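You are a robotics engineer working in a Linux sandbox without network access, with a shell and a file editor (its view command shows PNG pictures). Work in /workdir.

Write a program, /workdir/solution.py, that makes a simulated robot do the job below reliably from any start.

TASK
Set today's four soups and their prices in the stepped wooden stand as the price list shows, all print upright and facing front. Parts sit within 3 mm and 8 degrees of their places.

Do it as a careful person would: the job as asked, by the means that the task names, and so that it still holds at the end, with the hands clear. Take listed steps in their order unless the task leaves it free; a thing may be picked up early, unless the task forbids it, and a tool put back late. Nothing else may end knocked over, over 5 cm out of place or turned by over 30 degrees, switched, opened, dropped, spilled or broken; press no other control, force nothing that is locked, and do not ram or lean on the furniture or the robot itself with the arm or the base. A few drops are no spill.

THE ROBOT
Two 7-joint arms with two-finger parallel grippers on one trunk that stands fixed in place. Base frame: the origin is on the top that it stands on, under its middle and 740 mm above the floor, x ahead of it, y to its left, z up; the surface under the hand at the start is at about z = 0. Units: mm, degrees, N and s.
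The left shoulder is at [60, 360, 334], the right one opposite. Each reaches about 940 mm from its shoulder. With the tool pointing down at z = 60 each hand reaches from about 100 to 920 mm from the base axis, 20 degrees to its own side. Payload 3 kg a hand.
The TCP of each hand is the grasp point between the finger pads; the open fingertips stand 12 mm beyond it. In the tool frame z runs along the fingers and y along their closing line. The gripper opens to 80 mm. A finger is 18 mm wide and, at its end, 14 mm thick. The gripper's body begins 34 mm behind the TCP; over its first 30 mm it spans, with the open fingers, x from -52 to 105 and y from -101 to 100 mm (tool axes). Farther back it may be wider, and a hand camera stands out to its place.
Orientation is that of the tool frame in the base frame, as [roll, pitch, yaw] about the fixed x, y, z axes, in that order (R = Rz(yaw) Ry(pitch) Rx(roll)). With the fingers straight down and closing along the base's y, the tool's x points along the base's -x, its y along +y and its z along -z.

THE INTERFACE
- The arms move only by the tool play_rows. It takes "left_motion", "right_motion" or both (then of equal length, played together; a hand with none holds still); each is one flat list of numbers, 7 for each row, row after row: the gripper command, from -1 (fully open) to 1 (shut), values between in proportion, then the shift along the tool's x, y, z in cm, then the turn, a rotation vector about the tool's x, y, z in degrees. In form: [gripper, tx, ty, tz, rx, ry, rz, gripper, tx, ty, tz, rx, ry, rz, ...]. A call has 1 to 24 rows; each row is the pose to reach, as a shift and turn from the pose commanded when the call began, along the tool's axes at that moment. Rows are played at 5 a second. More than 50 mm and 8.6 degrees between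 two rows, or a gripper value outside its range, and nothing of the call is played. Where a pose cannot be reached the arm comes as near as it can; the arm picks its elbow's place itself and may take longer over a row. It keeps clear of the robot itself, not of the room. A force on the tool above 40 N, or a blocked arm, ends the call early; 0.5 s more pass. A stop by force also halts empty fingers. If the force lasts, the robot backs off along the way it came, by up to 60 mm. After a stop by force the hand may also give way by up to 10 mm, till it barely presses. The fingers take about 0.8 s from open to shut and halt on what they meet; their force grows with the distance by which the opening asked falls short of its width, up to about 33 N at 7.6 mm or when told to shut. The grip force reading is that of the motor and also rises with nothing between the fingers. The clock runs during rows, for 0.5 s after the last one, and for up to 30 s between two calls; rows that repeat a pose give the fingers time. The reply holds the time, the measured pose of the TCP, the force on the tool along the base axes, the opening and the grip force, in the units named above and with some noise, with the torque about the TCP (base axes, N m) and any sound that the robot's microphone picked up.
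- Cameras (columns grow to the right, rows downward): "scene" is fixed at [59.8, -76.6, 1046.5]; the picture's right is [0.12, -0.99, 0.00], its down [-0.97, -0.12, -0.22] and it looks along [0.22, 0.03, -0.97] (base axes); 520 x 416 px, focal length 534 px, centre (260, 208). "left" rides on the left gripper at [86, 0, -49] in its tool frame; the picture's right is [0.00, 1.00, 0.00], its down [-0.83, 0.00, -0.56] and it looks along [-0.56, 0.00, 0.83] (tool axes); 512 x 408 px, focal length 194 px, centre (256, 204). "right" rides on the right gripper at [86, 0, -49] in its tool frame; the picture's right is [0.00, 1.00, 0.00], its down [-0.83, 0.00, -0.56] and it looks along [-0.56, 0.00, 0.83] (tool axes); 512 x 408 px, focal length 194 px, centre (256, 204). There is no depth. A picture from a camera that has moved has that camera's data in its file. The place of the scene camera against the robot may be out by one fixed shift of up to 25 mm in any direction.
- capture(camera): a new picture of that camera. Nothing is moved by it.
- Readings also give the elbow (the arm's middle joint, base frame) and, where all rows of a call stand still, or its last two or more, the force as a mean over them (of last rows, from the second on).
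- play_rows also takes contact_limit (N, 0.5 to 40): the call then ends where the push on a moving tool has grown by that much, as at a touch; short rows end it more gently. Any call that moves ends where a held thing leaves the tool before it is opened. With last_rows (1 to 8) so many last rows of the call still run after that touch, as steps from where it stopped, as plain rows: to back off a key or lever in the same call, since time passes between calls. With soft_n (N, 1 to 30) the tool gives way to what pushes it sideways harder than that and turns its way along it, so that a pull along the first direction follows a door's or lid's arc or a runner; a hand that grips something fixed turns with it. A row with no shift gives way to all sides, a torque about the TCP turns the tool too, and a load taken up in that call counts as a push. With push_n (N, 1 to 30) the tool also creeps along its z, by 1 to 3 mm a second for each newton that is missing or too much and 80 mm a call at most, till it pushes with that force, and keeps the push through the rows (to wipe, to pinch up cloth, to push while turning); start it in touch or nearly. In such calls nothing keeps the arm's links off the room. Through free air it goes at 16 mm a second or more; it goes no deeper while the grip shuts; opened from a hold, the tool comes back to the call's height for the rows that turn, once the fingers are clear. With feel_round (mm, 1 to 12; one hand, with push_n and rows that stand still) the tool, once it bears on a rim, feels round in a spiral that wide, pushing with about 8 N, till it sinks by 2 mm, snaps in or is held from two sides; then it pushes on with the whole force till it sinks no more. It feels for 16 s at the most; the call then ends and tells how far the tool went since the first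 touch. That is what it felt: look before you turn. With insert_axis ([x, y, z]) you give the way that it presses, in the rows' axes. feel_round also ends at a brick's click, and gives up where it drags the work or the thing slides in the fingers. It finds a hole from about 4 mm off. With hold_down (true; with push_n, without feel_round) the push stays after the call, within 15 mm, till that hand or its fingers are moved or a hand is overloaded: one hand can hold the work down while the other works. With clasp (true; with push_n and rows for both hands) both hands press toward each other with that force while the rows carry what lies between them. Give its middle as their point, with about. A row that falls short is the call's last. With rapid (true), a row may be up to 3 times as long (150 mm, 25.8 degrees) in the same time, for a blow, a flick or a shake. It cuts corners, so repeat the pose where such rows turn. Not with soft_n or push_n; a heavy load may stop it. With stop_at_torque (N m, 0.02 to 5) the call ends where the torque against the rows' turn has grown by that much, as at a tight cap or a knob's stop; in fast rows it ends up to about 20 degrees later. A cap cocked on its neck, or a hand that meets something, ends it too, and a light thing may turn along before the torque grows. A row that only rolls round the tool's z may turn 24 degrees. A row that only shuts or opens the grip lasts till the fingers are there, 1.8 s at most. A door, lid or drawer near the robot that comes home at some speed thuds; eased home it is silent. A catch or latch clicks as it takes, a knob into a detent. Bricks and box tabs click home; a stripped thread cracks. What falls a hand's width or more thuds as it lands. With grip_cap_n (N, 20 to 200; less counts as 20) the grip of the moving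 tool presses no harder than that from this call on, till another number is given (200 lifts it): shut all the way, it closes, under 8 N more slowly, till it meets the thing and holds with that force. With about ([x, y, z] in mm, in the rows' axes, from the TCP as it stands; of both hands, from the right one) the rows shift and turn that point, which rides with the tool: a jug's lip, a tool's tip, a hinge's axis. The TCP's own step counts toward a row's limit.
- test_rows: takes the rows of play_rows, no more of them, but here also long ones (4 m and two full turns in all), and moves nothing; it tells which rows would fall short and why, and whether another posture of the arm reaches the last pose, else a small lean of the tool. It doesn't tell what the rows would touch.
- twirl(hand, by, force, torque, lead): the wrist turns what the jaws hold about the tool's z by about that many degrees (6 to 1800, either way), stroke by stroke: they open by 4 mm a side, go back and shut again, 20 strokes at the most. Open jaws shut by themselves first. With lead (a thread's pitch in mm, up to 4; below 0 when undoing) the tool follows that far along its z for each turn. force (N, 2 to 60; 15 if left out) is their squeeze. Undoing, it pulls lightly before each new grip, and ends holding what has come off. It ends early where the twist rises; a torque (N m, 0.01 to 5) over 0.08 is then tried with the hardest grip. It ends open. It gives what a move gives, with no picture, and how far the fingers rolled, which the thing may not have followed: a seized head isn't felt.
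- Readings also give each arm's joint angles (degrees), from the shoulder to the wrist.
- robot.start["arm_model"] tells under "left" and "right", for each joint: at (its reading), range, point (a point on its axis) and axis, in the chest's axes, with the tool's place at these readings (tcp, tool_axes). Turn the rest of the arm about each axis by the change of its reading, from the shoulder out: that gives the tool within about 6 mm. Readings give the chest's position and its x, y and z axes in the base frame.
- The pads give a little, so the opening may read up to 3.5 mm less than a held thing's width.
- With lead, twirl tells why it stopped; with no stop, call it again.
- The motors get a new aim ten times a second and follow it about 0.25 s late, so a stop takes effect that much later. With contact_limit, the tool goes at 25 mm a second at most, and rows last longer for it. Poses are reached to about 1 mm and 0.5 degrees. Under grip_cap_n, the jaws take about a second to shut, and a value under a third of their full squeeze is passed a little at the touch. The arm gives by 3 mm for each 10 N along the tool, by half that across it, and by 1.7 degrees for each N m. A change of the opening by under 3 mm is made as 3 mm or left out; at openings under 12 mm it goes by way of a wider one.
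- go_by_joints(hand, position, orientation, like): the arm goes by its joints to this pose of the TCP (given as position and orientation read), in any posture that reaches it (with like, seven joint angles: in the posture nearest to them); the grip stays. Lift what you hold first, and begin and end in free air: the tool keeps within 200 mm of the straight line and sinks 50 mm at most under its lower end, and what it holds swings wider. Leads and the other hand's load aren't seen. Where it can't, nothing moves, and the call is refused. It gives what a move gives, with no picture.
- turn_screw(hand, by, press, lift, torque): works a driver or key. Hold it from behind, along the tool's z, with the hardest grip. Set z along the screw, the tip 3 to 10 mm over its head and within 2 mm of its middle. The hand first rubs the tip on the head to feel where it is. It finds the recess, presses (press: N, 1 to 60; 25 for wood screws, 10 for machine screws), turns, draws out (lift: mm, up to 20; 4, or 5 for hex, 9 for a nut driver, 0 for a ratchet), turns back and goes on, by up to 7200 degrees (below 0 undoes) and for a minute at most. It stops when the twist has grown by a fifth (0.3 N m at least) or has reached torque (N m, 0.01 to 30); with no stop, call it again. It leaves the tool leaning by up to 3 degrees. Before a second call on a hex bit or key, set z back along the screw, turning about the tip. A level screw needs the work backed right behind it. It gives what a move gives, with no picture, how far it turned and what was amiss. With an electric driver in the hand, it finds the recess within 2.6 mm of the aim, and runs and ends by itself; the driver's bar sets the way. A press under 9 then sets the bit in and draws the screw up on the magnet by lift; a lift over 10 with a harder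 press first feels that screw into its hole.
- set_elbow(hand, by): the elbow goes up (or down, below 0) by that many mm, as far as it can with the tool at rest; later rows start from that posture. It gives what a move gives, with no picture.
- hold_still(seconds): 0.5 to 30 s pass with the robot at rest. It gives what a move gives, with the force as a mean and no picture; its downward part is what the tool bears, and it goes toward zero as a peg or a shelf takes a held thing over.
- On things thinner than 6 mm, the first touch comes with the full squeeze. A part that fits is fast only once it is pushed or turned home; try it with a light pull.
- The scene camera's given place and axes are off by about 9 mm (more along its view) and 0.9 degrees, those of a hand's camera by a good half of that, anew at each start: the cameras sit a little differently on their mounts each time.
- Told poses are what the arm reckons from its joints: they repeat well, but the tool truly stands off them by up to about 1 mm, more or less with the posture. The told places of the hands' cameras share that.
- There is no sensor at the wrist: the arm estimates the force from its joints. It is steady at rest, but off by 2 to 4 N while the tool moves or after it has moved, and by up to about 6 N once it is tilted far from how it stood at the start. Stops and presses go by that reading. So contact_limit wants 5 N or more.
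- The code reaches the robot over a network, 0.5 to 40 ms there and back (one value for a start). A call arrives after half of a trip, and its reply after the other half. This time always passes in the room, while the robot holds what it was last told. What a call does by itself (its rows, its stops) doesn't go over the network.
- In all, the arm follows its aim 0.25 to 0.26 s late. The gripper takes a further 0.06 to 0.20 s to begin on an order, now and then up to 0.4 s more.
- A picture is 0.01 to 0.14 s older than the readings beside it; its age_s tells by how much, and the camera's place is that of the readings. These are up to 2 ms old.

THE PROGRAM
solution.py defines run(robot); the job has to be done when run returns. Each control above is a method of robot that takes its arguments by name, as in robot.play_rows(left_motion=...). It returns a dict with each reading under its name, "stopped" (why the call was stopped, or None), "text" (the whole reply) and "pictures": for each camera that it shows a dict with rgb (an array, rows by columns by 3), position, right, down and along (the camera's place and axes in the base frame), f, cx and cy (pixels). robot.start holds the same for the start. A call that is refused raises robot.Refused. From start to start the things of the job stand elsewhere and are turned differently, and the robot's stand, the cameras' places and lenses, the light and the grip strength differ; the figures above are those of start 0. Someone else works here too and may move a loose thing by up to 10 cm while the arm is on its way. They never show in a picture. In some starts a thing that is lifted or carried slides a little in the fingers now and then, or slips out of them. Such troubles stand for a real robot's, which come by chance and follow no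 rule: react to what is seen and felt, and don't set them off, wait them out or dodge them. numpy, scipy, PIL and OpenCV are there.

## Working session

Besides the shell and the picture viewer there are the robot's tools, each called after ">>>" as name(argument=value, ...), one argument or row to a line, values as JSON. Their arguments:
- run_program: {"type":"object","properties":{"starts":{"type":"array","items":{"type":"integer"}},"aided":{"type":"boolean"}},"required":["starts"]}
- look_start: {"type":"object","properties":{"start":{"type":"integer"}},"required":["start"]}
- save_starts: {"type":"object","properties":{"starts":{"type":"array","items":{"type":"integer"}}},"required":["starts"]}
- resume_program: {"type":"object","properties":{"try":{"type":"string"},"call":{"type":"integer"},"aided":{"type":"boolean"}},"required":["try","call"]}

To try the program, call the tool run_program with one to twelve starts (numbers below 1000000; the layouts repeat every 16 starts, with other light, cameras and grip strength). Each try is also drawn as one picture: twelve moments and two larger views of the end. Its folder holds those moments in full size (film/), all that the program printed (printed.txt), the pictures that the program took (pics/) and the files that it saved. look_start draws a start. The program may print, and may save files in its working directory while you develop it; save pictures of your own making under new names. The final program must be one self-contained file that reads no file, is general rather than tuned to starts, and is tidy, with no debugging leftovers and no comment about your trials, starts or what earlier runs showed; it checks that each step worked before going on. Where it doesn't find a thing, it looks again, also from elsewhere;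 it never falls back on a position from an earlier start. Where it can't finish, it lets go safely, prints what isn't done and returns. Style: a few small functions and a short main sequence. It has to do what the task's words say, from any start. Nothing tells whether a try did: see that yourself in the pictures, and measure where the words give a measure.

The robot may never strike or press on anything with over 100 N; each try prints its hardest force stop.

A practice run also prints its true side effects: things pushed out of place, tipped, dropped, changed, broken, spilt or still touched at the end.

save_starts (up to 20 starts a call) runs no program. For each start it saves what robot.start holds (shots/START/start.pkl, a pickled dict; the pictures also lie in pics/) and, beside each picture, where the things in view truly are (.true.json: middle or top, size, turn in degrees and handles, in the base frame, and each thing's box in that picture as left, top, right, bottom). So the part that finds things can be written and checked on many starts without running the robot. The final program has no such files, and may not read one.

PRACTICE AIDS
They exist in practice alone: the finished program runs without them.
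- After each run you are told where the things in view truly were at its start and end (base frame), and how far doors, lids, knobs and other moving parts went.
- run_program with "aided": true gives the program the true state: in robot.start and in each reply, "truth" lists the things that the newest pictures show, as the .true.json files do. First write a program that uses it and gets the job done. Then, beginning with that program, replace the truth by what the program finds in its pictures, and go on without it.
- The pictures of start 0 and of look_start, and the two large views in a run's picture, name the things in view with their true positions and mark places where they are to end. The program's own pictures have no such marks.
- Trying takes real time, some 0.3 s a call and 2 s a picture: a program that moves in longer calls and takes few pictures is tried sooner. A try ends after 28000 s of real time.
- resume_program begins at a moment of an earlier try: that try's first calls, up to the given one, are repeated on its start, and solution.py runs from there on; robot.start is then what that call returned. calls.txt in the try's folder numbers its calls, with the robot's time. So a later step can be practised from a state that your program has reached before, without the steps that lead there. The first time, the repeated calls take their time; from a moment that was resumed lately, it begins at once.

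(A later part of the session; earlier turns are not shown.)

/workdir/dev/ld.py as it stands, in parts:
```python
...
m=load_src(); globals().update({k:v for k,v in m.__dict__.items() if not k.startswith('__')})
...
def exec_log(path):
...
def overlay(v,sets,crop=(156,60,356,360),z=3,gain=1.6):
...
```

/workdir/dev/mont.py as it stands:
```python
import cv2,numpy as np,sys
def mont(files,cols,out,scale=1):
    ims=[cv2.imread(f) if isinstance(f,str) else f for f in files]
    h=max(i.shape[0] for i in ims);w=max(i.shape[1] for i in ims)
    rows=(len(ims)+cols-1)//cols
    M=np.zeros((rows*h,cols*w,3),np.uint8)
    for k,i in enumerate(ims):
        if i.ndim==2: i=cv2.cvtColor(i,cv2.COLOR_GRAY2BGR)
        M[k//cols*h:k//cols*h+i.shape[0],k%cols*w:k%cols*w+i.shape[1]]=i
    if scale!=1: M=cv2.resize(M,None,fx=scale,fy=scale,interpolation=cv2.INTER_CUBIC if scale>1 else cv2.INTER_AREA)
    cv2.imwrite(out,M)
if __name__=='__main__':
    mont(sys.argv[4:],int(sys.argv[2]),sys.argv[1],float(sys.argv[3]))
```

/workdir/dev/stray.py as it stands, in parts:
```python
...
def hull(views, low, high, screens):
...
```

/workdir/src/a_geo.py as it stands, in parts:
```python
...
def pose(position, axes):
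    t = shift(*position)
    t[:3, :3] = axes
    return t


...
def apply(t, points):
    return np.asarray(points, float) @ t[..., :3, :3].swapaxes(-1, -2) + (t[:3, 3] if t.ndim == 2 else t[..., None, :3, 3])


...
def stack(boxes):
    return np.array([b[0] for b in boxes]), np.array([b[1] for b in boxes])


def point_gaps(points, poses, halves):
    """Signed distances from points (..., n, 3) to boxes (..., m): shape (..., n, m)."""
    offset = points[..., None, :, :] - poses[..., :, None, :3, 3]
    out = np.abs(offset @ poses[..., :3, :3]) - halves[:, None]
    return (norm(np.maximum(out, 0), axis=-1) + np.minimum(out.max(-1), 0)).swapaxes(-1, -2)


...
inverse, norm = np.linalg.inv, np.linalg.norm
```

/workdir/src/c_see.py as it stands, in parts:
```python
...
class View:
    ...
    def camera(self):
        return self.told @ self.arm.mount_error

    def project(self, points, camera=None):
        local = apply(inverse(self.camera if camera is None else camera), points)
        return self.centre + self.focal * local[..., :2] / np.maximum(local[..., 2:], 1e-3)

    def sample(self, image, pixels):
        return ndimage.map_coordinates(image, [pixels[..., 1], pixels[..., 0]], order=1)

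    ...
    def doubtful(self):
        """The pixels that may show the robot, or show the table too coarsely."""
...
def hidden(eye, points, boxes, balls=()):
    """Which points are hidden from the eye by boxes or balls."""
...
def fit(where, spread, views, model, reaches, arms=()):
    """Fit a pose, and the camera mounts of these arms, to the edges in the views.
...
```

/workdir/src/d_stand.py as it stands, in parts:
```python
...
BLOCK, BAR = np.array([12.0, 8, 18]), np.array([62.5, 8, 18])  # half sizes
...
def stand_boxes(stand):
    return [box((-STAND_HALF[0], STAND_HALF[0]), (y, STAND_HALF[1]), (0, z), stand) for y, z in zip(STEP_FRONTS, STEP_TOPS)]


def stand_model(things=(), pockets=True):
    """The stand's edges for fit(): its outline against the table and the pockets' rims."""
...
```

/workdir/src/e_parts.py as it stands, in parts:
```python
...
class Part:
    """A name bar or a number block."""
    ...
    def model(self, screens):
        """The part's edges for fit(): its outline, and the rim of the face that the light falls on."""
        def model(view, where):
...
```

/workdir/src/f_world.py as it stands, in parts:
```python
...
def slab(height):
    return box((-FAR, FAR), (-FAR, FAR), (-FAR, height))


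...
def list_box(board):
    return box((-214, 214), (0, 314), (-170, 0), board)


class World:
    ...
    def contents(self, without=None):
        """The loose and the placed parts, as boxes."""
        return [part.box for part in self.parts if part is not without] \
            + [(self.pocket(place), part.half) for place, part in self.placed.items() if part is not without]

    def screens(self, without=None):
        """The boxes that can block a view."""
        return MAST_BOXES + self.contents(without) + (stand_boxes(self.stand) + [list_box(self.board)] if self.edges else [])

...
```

View /workdir/pics/stray.png

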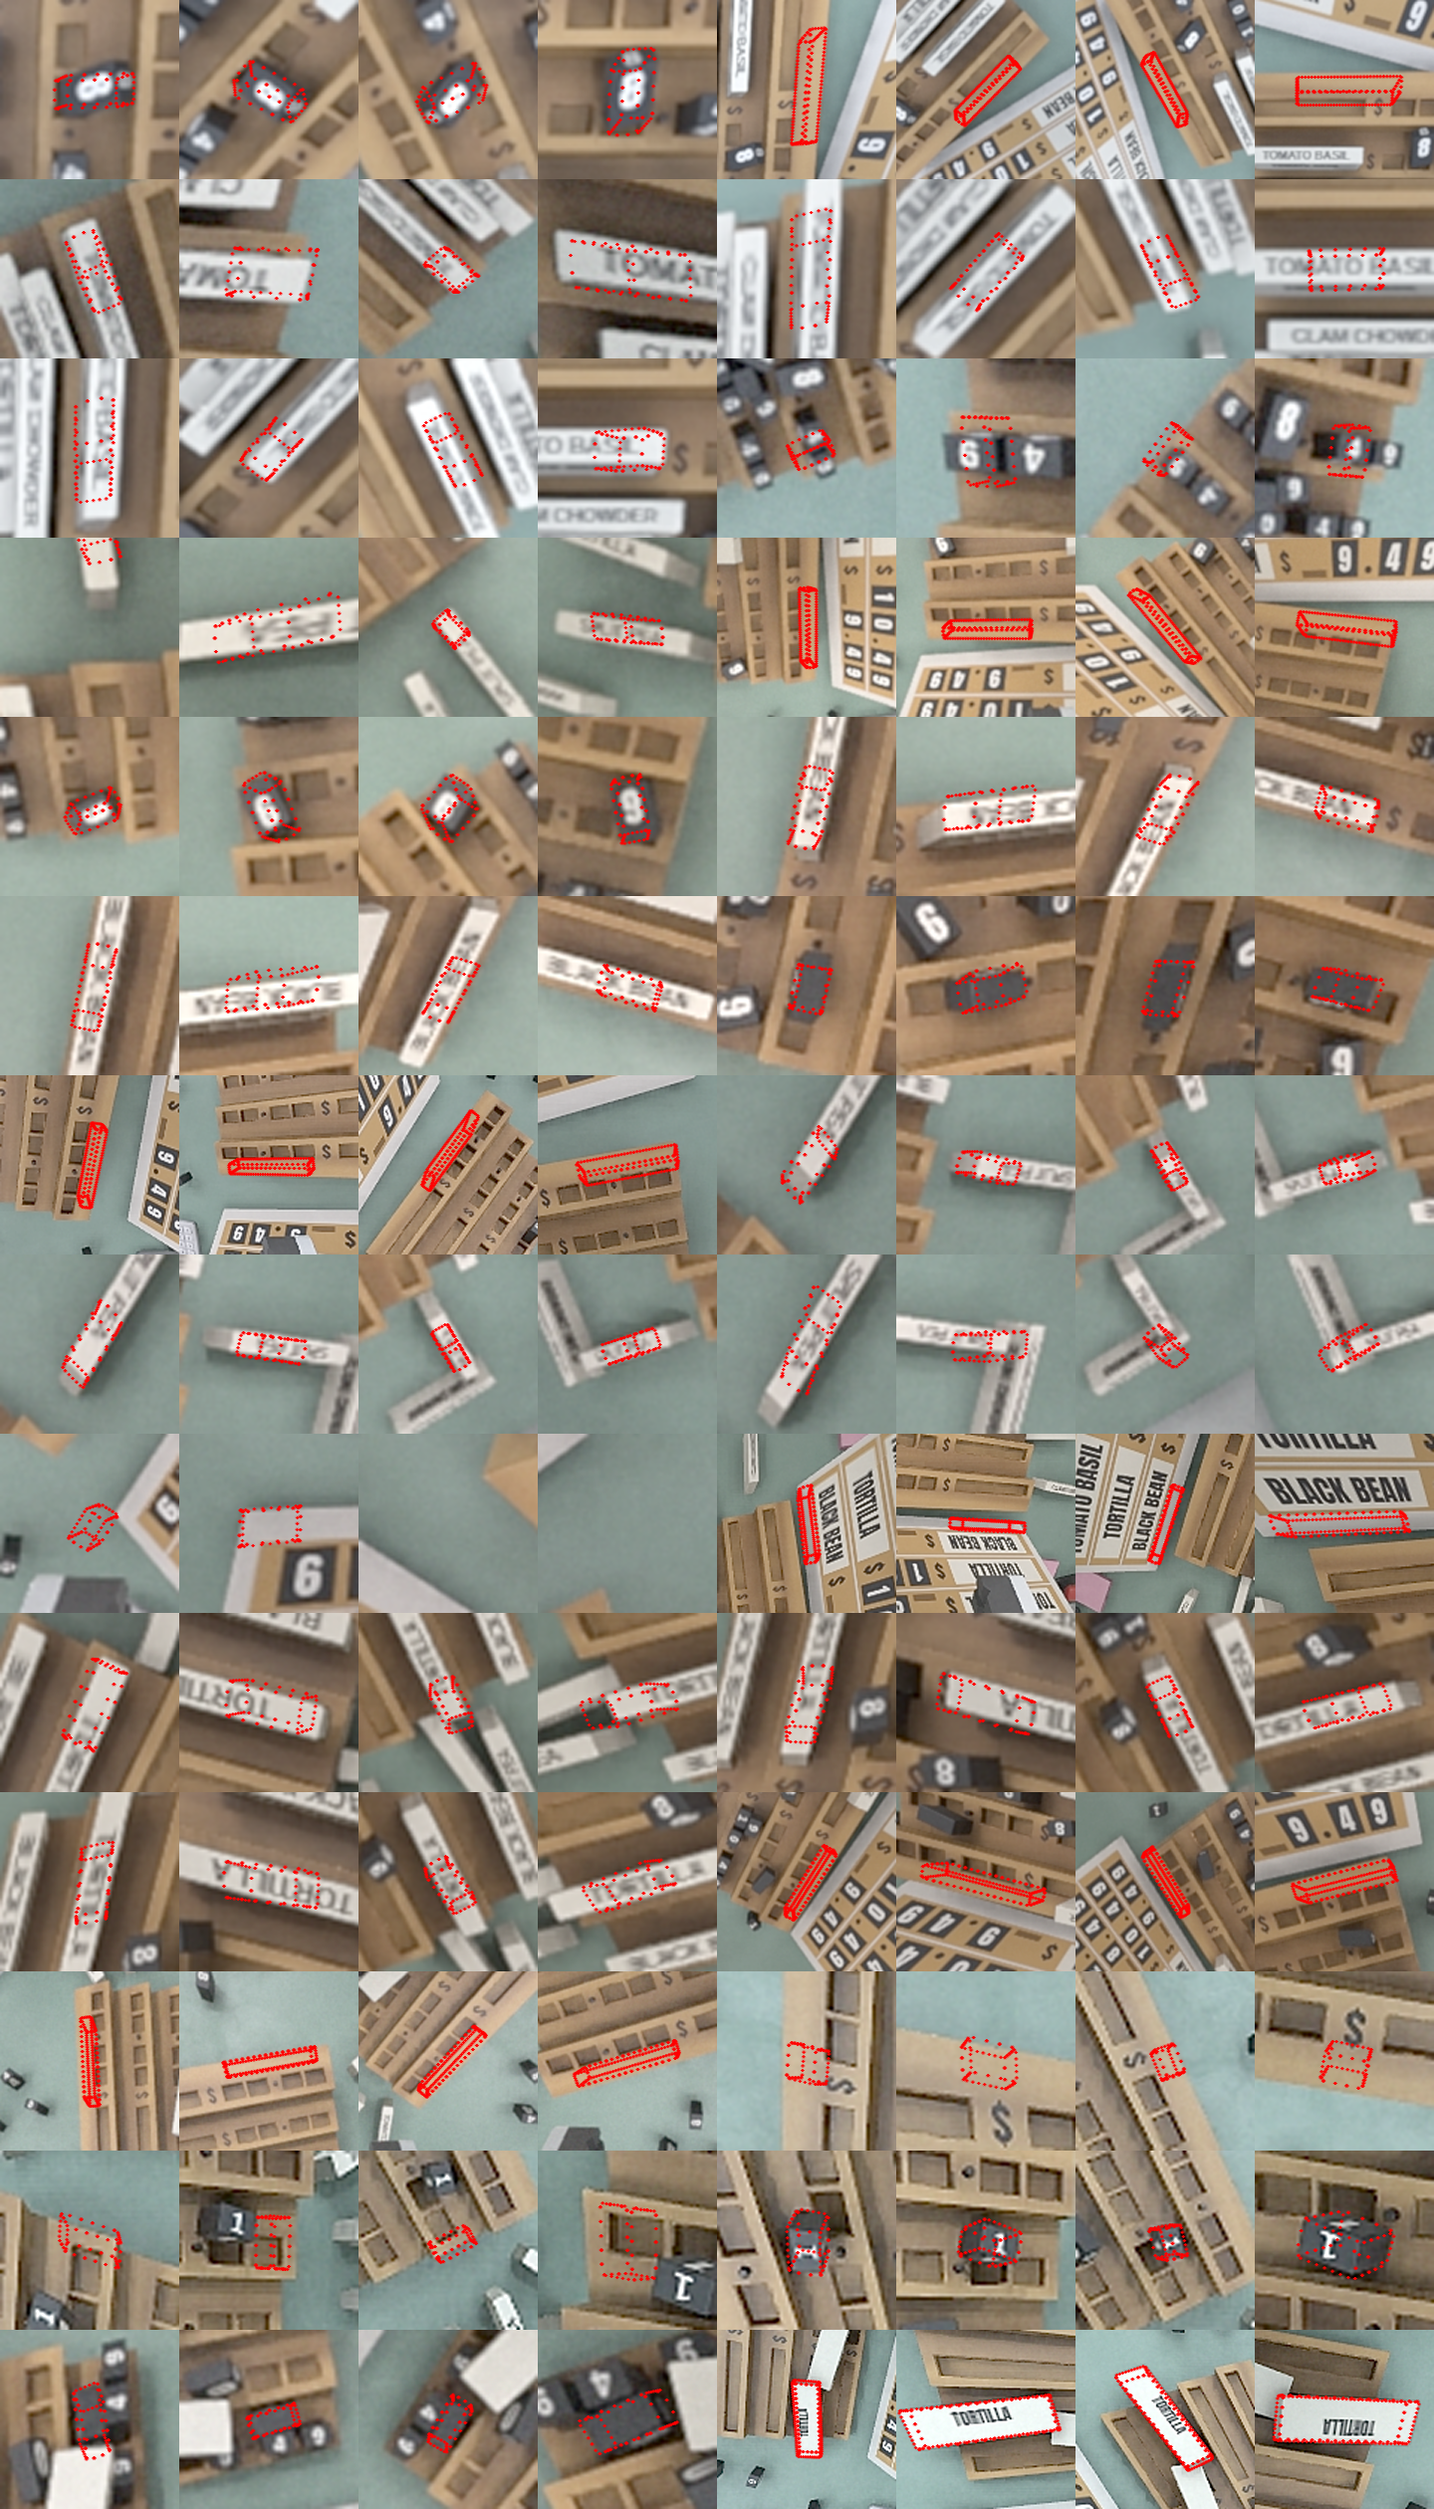

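```bash
cd /workdir && cat > dev/t69.py <<'EOF'
from stray import *
d,rig,w,view=exec_log(f'/workdir/runs/025_start1'); st=d['states'][6]
V=[view(i) for i in range(st['first'],st['n'])]
w.stand=st['stand']; w.placed={p:Part(BLOCK if p[1] else BAR,None) for p in st['placed']}
print(st['placed'], len(w.screens()))
c=apply(w.stand,[(x,y,0) for x in(-210,210) for y in(-160,160)])
points,filled=hull(V,np.r_[c.min(0)[:2],-3],np.r_[c.max(0)[:2],140],stand_boxes(w.stand)+[list_box(w.board)])
some=filled>0; solid=np.zeros(filled.shape,bool)
solids=stack([slab(0)]+w.screens()); solid[some]=np.concatenate([point_gaps(p,*solids).min(1) for p in np.array_split(points[some],30)])<0
print(solid.mean(),some.mean())
ims=[np.uint8(np.dstack([255*solid[:,:,k],255*filled[:,:,k],255*filled[:,:,k]]))[::-1,::-1] for k in (3,10,18,24,28,31)]
mont(ims,3,'/workdir/pics/t69.png',2.5)
EOF
cd dev && python t69.py
```

```text
[(0, 0), (0, 4), (0, 3), (0, 2), (1, 0), (1, 4), (1, 3), (1, 2), (1, 1), (2, 0), (2, 4), (2, 3)] 22
0.16607104798441116 0.42312142248203627
```

View /workdir/pics/t69.png

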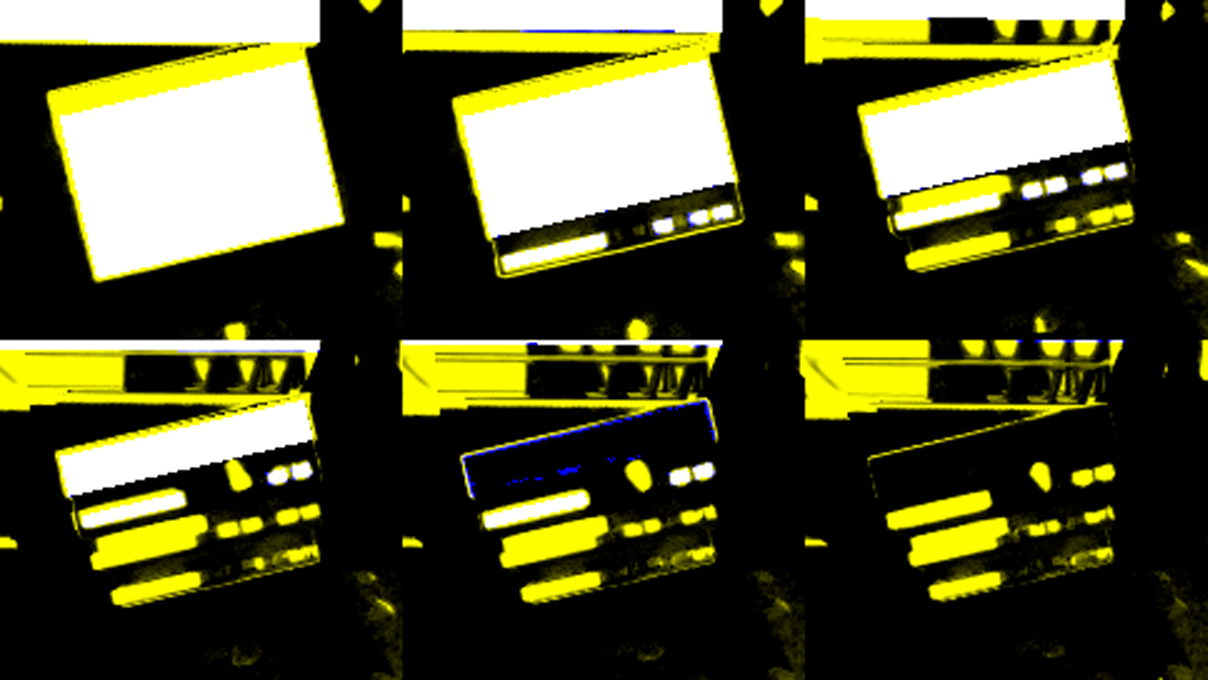

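```bash
cd /workdir && cat > dev/stray.py <<'EOF'
from ld import *
itertools,ndimage,Rotation=m.itertools,m.ndimage,m.Rotation
VOXEL=3.0
CORNERS=np.array(list(itertools.product((-1, 1), repeat=3)))
def ground(v): return np.clip(np.maximum(2*v.table-0.8, -1.25*v.green-0.75),0,1)
def masks(view,things):
    g=ground(view); new=np.float32(1-g)*~view.doubtful()
    for where,half in things:
        c=apply(where,CORNERS*(half+1))
        if apply(inverse(view.camera),c)[:,2].min()>5:
            cv2.fillConvexPoly(new,cv2.convexHull(np.int32(view.project(c)+0.5)),0)
    return g,cv2.morphologyEx(new,cv2.MORPH_OPEN,np.ones((3,3)))
def hull(views, low, high, screens, things):
    points = np.stack(np.meshgrid(*[np.arange(a, b, VOXEL) for a, b in zip(low, high)], indexing="ij"), -1)
    filled, novel = np.ones(points.shape[:3], np.float32), np.zeros(points.shape[:3], np.float32)
    for view in views:
        g,new=masks(view,things)
        for layer, nov, spots in zip(filled, novel, points):
            left = layer > 0
            pixels, seen = view.project(spots[left]), ~hidden(view.camera[:3, 3], spots[left], screens)
            layer[left] = np.minimum(layer[left], 1 - view.sample(g, pixels) * seen)
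            nov[left] += view.sample(new, pixels) * seen
    return points, filled, novel/len(views)
def lattice(half, grow, step):
    p=np.array(list(itertools.product(*[np.linspace(-h,h,max(3,int(2*h/step)+1)) for h in half+grow])))
    return p
def search(points, filled, novel, solid, half, rnd):
    low=points[0,0,0]
    inner=lattice(half,-2,9 if half is BAR else 6); outer=lattice(half,4,12 if half is BAR else 8); outer=outer[(np.abs(outer)>half).any(1)]
    free=filled*~solid*np.sqrt(novel)
    gain=np.where(solid,-0.5,free-0.5*(1-filled))
    def look(grid,poses,pts): return ndimage.map_coordinates(grid,((apply(poses,pts)-low)/VOXEL).transpose(2,0,1),order=1).mean(1)
    def score(poses): return look(gain,poses,inner)-0.5*look(free,poses,outer)
    depth=ndimage.distance_transform_edt(free>0.4)
    cand=points[depth>=2]
    if not len(cand): return []
    P=np.tile(np.eye(4),(3000,1,1)); P[:,:3,3]=cand[rnd.integers(len(cand),size=len(P))]; P[:,:3,:3]=Rotation.random(len(P),random_state=rnd).as_matrix()
    S=score(P)
    for k,(keep,s) in enumerate(zip(np.geomspace(200,12,24).astype(int),np.geomspace(1,0.12,24))):
        o=np.argsort(-S)[:keep]; P,S=P[o],S[o]
        n=2000//keep
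        D=np.tile(np.eye(4),(keep*n,1,1)); D[:,:3,3]=rnd.normal(size=(len(D),3))*s*(2+half/6); D[:,:3,:3]=Rotation.from_rotvec(rnd.normal(size=(len(D),3))*s*(0.25,*[0.25*min(1,25/half[0])]*2)).as_matrix()
        Q=P[:,None]@D.reshape(keep,n,4,4); T=score(Q.reshape(-1,4,4)).reshape(keep,n)
        b=T.argmax(1); up=T.max(1)>S; P[up]=Q[np.arange(keep),b][up]; S=np.maximum(S,T.max(1))
    o=np.argsort(-S); return [(P[i],S[i]) for i in o]
if __name__=='__main__':
  ims=[]; rnd=np.random.default_rng(0)
  for s in map(int,sys.argv[1:]):
    d,rig,w,view=exec_log(f'/workdir/runs/025_start{s}'); strays=[]
    for k,st in enumerate(d['states']):
        if 'drop' not in st: continue
        t0=time.process_time()
        V=[view(i) for i in range(st['first'],st['n'])]
        w.stand=fit(st['stand'],[3,3,0,0,0,1],V,stand_model(),[3,2])[0]; w.placed={p:Part(BLOCK if p[1] else BAR,None) for p in st['placed']}
        w.parts=[Part(BAR if p[0] else BLOCK,p[1]) for p in st['parts']]+strays
        c=apply(w.stand,[(x,y,0) for x in(-210,210) for y in(-160,160)])
        points,filled,novel=hull(V,np.r_[c.min(0)[:2],-3],np.r_[c.max(0)[:2],140],stand_boxes(w.stand)+[list_box(w.board)],w.contents()+[list_box(w.board)])
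        some=filled>0; solid=np.zeros(filled.shape,bool)
        solids=stack([slab(0)]+w.screens()); solid[some]=np.concatenate([point_gaps(p,*solids).min(1) for p in np.array_split(points[some],30)])<0
        half=BAR if st['bar'] else BLOCK; t1=time.process_time()
        R=search(points,filled,novel,solid,half,rnd); t2=time.process_time()
        if not R: print(s,k,'none'); continue
        p=Part(half,R[0][0]); sc=w.screens(); p0=p.pose
        q=Part(half,p0); q.bar=True
        p.pose,share=fit(p.pose,[3,3,3,8,8,8],V,q.model(sc),[3,2,2])
        tr=[t for v in V for t in v.s['truth'] if ('bar' in t['name'])==st['bar'] and 'stand' not in t['name']]
        t=min(tr,key=lambda t:norm(t['centre']-p.pose[:3,3])) if tr else None
        tl=lambda T:int(np.degrees(np.arccos(abs(T[2,2]))))
        print(s,k,'bar' if st['bar'] else 'blk','score %.2f share %.2f'%(R[0][1],share),'err',t and norm(t['centre']-p0[:3,3])<25 and '%s %s tilt %d: %d %d'%((p0[:3,3]-t['centre']).round(),(p.pose[:3,3]-t['centre']).round(),min(t['tilt'],180-t['tilt']),tl(p0),tl(p.pose)))
        if not st['bar']: p.pose=p0
        strays.append(p); row=[]
        for v in V[:3]:
            u=v.project(p.pose[:3,3]).astype(int); r=60 if st['bar'] else 30; u=np.clip(u,r,v.size-r)
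            row.append(overlay(v,[(apply(T,np.concatenate(p.edges)[::2,0]),c) for T,c in((p.pose,(0,0,255)),)],(u[0]-r,u[1]-r,u[0]+r,u[1]+r),60/r))
        ims+=row+[row[0]*0]*(3-len(row))
  mont(ims,12,'/workdir/pics/stray.png')
EOF
cd dev && python stray.py 1 2 3 6 10 | cut -c1-220
```

```text
1 5 blk score 0.82 share 0.58 err [-0. -1. -1.] [-0. -1. -2.] tilt 46: 83 82
1 6 bar score 0.91 share 0.83 err [ 3.  2. -0.] [ 4. -0.  1.] tilt 0: 3 9
1 7 blk score 0.77 share 0.35 err False
1 8 blk score 0.86 share 0.69 err [-4.  9. -7.] [-2.  9. -4.] tilt 0: 85 83
1 9 blk score 0.56 share 0.48 err [ 2. -1.  2.] [1. 0. 1.] tilt 0: 16 22
1 10 blk score 0.75 share 0.54 err [-1.  1.  4.] [-1.  1.  2.] tilt 80: 81 82
2 5 blk score 0.80 share 0.55 err False
2 6 bar score 0.76 share 0.48 err [ 4.  1. -1.] [ 4. -2. -1.] tilt 45: 7 15
2 7 blk score 0.68 share 0.55 err [-2. -1. 10.] [-1. -3. 10.] tilt 69: 1 8
2 8 blk score 0.79 share 0.49 err [-1.  2.  7.] [-2.  0.  7.] tilt 20: 7 10
2 9 blk score 0.61 share 0.61 err [-1. -1.  1.] [-3. -2.  1.] tilt 0: 3 3
2 10 blk score 0.76 share 0.43 err [-0. -1.  3.] [-0.  1.  3.] tilt 67: 88 78
3 3 bar score 0.83 share 0.94 err [-0. -1. -1.] [-0. -1. -1.] tilt 90: 86 89
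3 4 blk score 0.58 share 0.56 err [-0. -0.  2.] [-1.  1.  3.] tilt 0: 5 6
3 6 blk score 0.49 share 0.44 err False
3 7 blk score 0.73 share 0.51 err [ 1. -2.  5.] [ 3. -0.  3.] tilt 67: 89 84
3 8 blk score 0.79 share 0.61 err [ 2. -4. 10.] [ 2. -4. 10.] tilt 90: 38 39
6 3 bar score 0.69 share 0.31 err None
6 5 blk score 0.70 share 0.51 err None
6 6 blk score 0.65 share 0.67 err None
6 7 blk score 0.69 share 0.65 err None
6 8 bar score 0.76 share 0.86 err None
10 5 bar score 0.79 share 0.92 err [-0.  2. -1.] [1. 1. 2.] tilt 83: 85 77
10 6 blk score 0.81 share 0.59 err [-20.   2.  10.] [-20.   1.   7.] tilt 0: 4 1
10 7 blk score 0.82 share 0.71 err [-1.  1.  1.] [-1.  2. -0.] tilt 0: 11 5
10 10 blk score 0.79 share 0.41 err [ 2. -1.  2.] [ 1. -1.  1.] tilt 68: 86 80
10 11 blk score 0.75 share 0.59 err False
10 12 bar score 0.79 share 0.94 err [ 0. -1. -7.] [ 1. -0. -1.] tilt 89: 89 86
```

View /workdir/pics/stray.png

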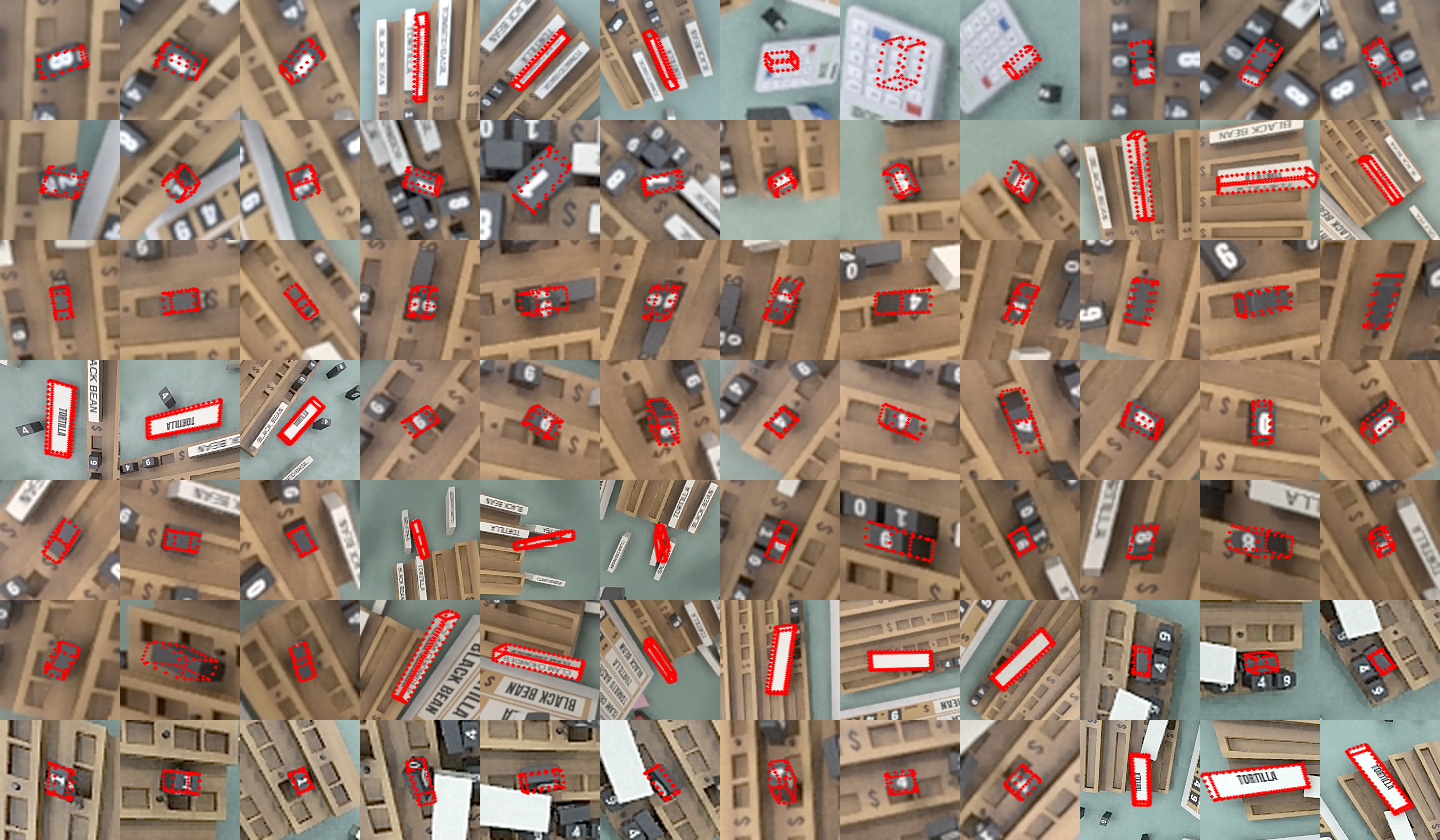

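```bash
cd /workdir; ls; wc -l src/*.py
```

```text
dev
mk.sh
old
pics
runs
shots
solution.py
src
start0
  104 src/a_geo.py
  141 src/b_arm.py
  225 src/c_see.py
  114 src/d_stand.py
  141 src/e_parts.py
   82 src/f_world.py
  227 src/g_rig.py
  137 src/h_survey.py
  165 src/i_plan.py
  152 src/j_handle.py
  114 src/k_job.py
 1602 total
```

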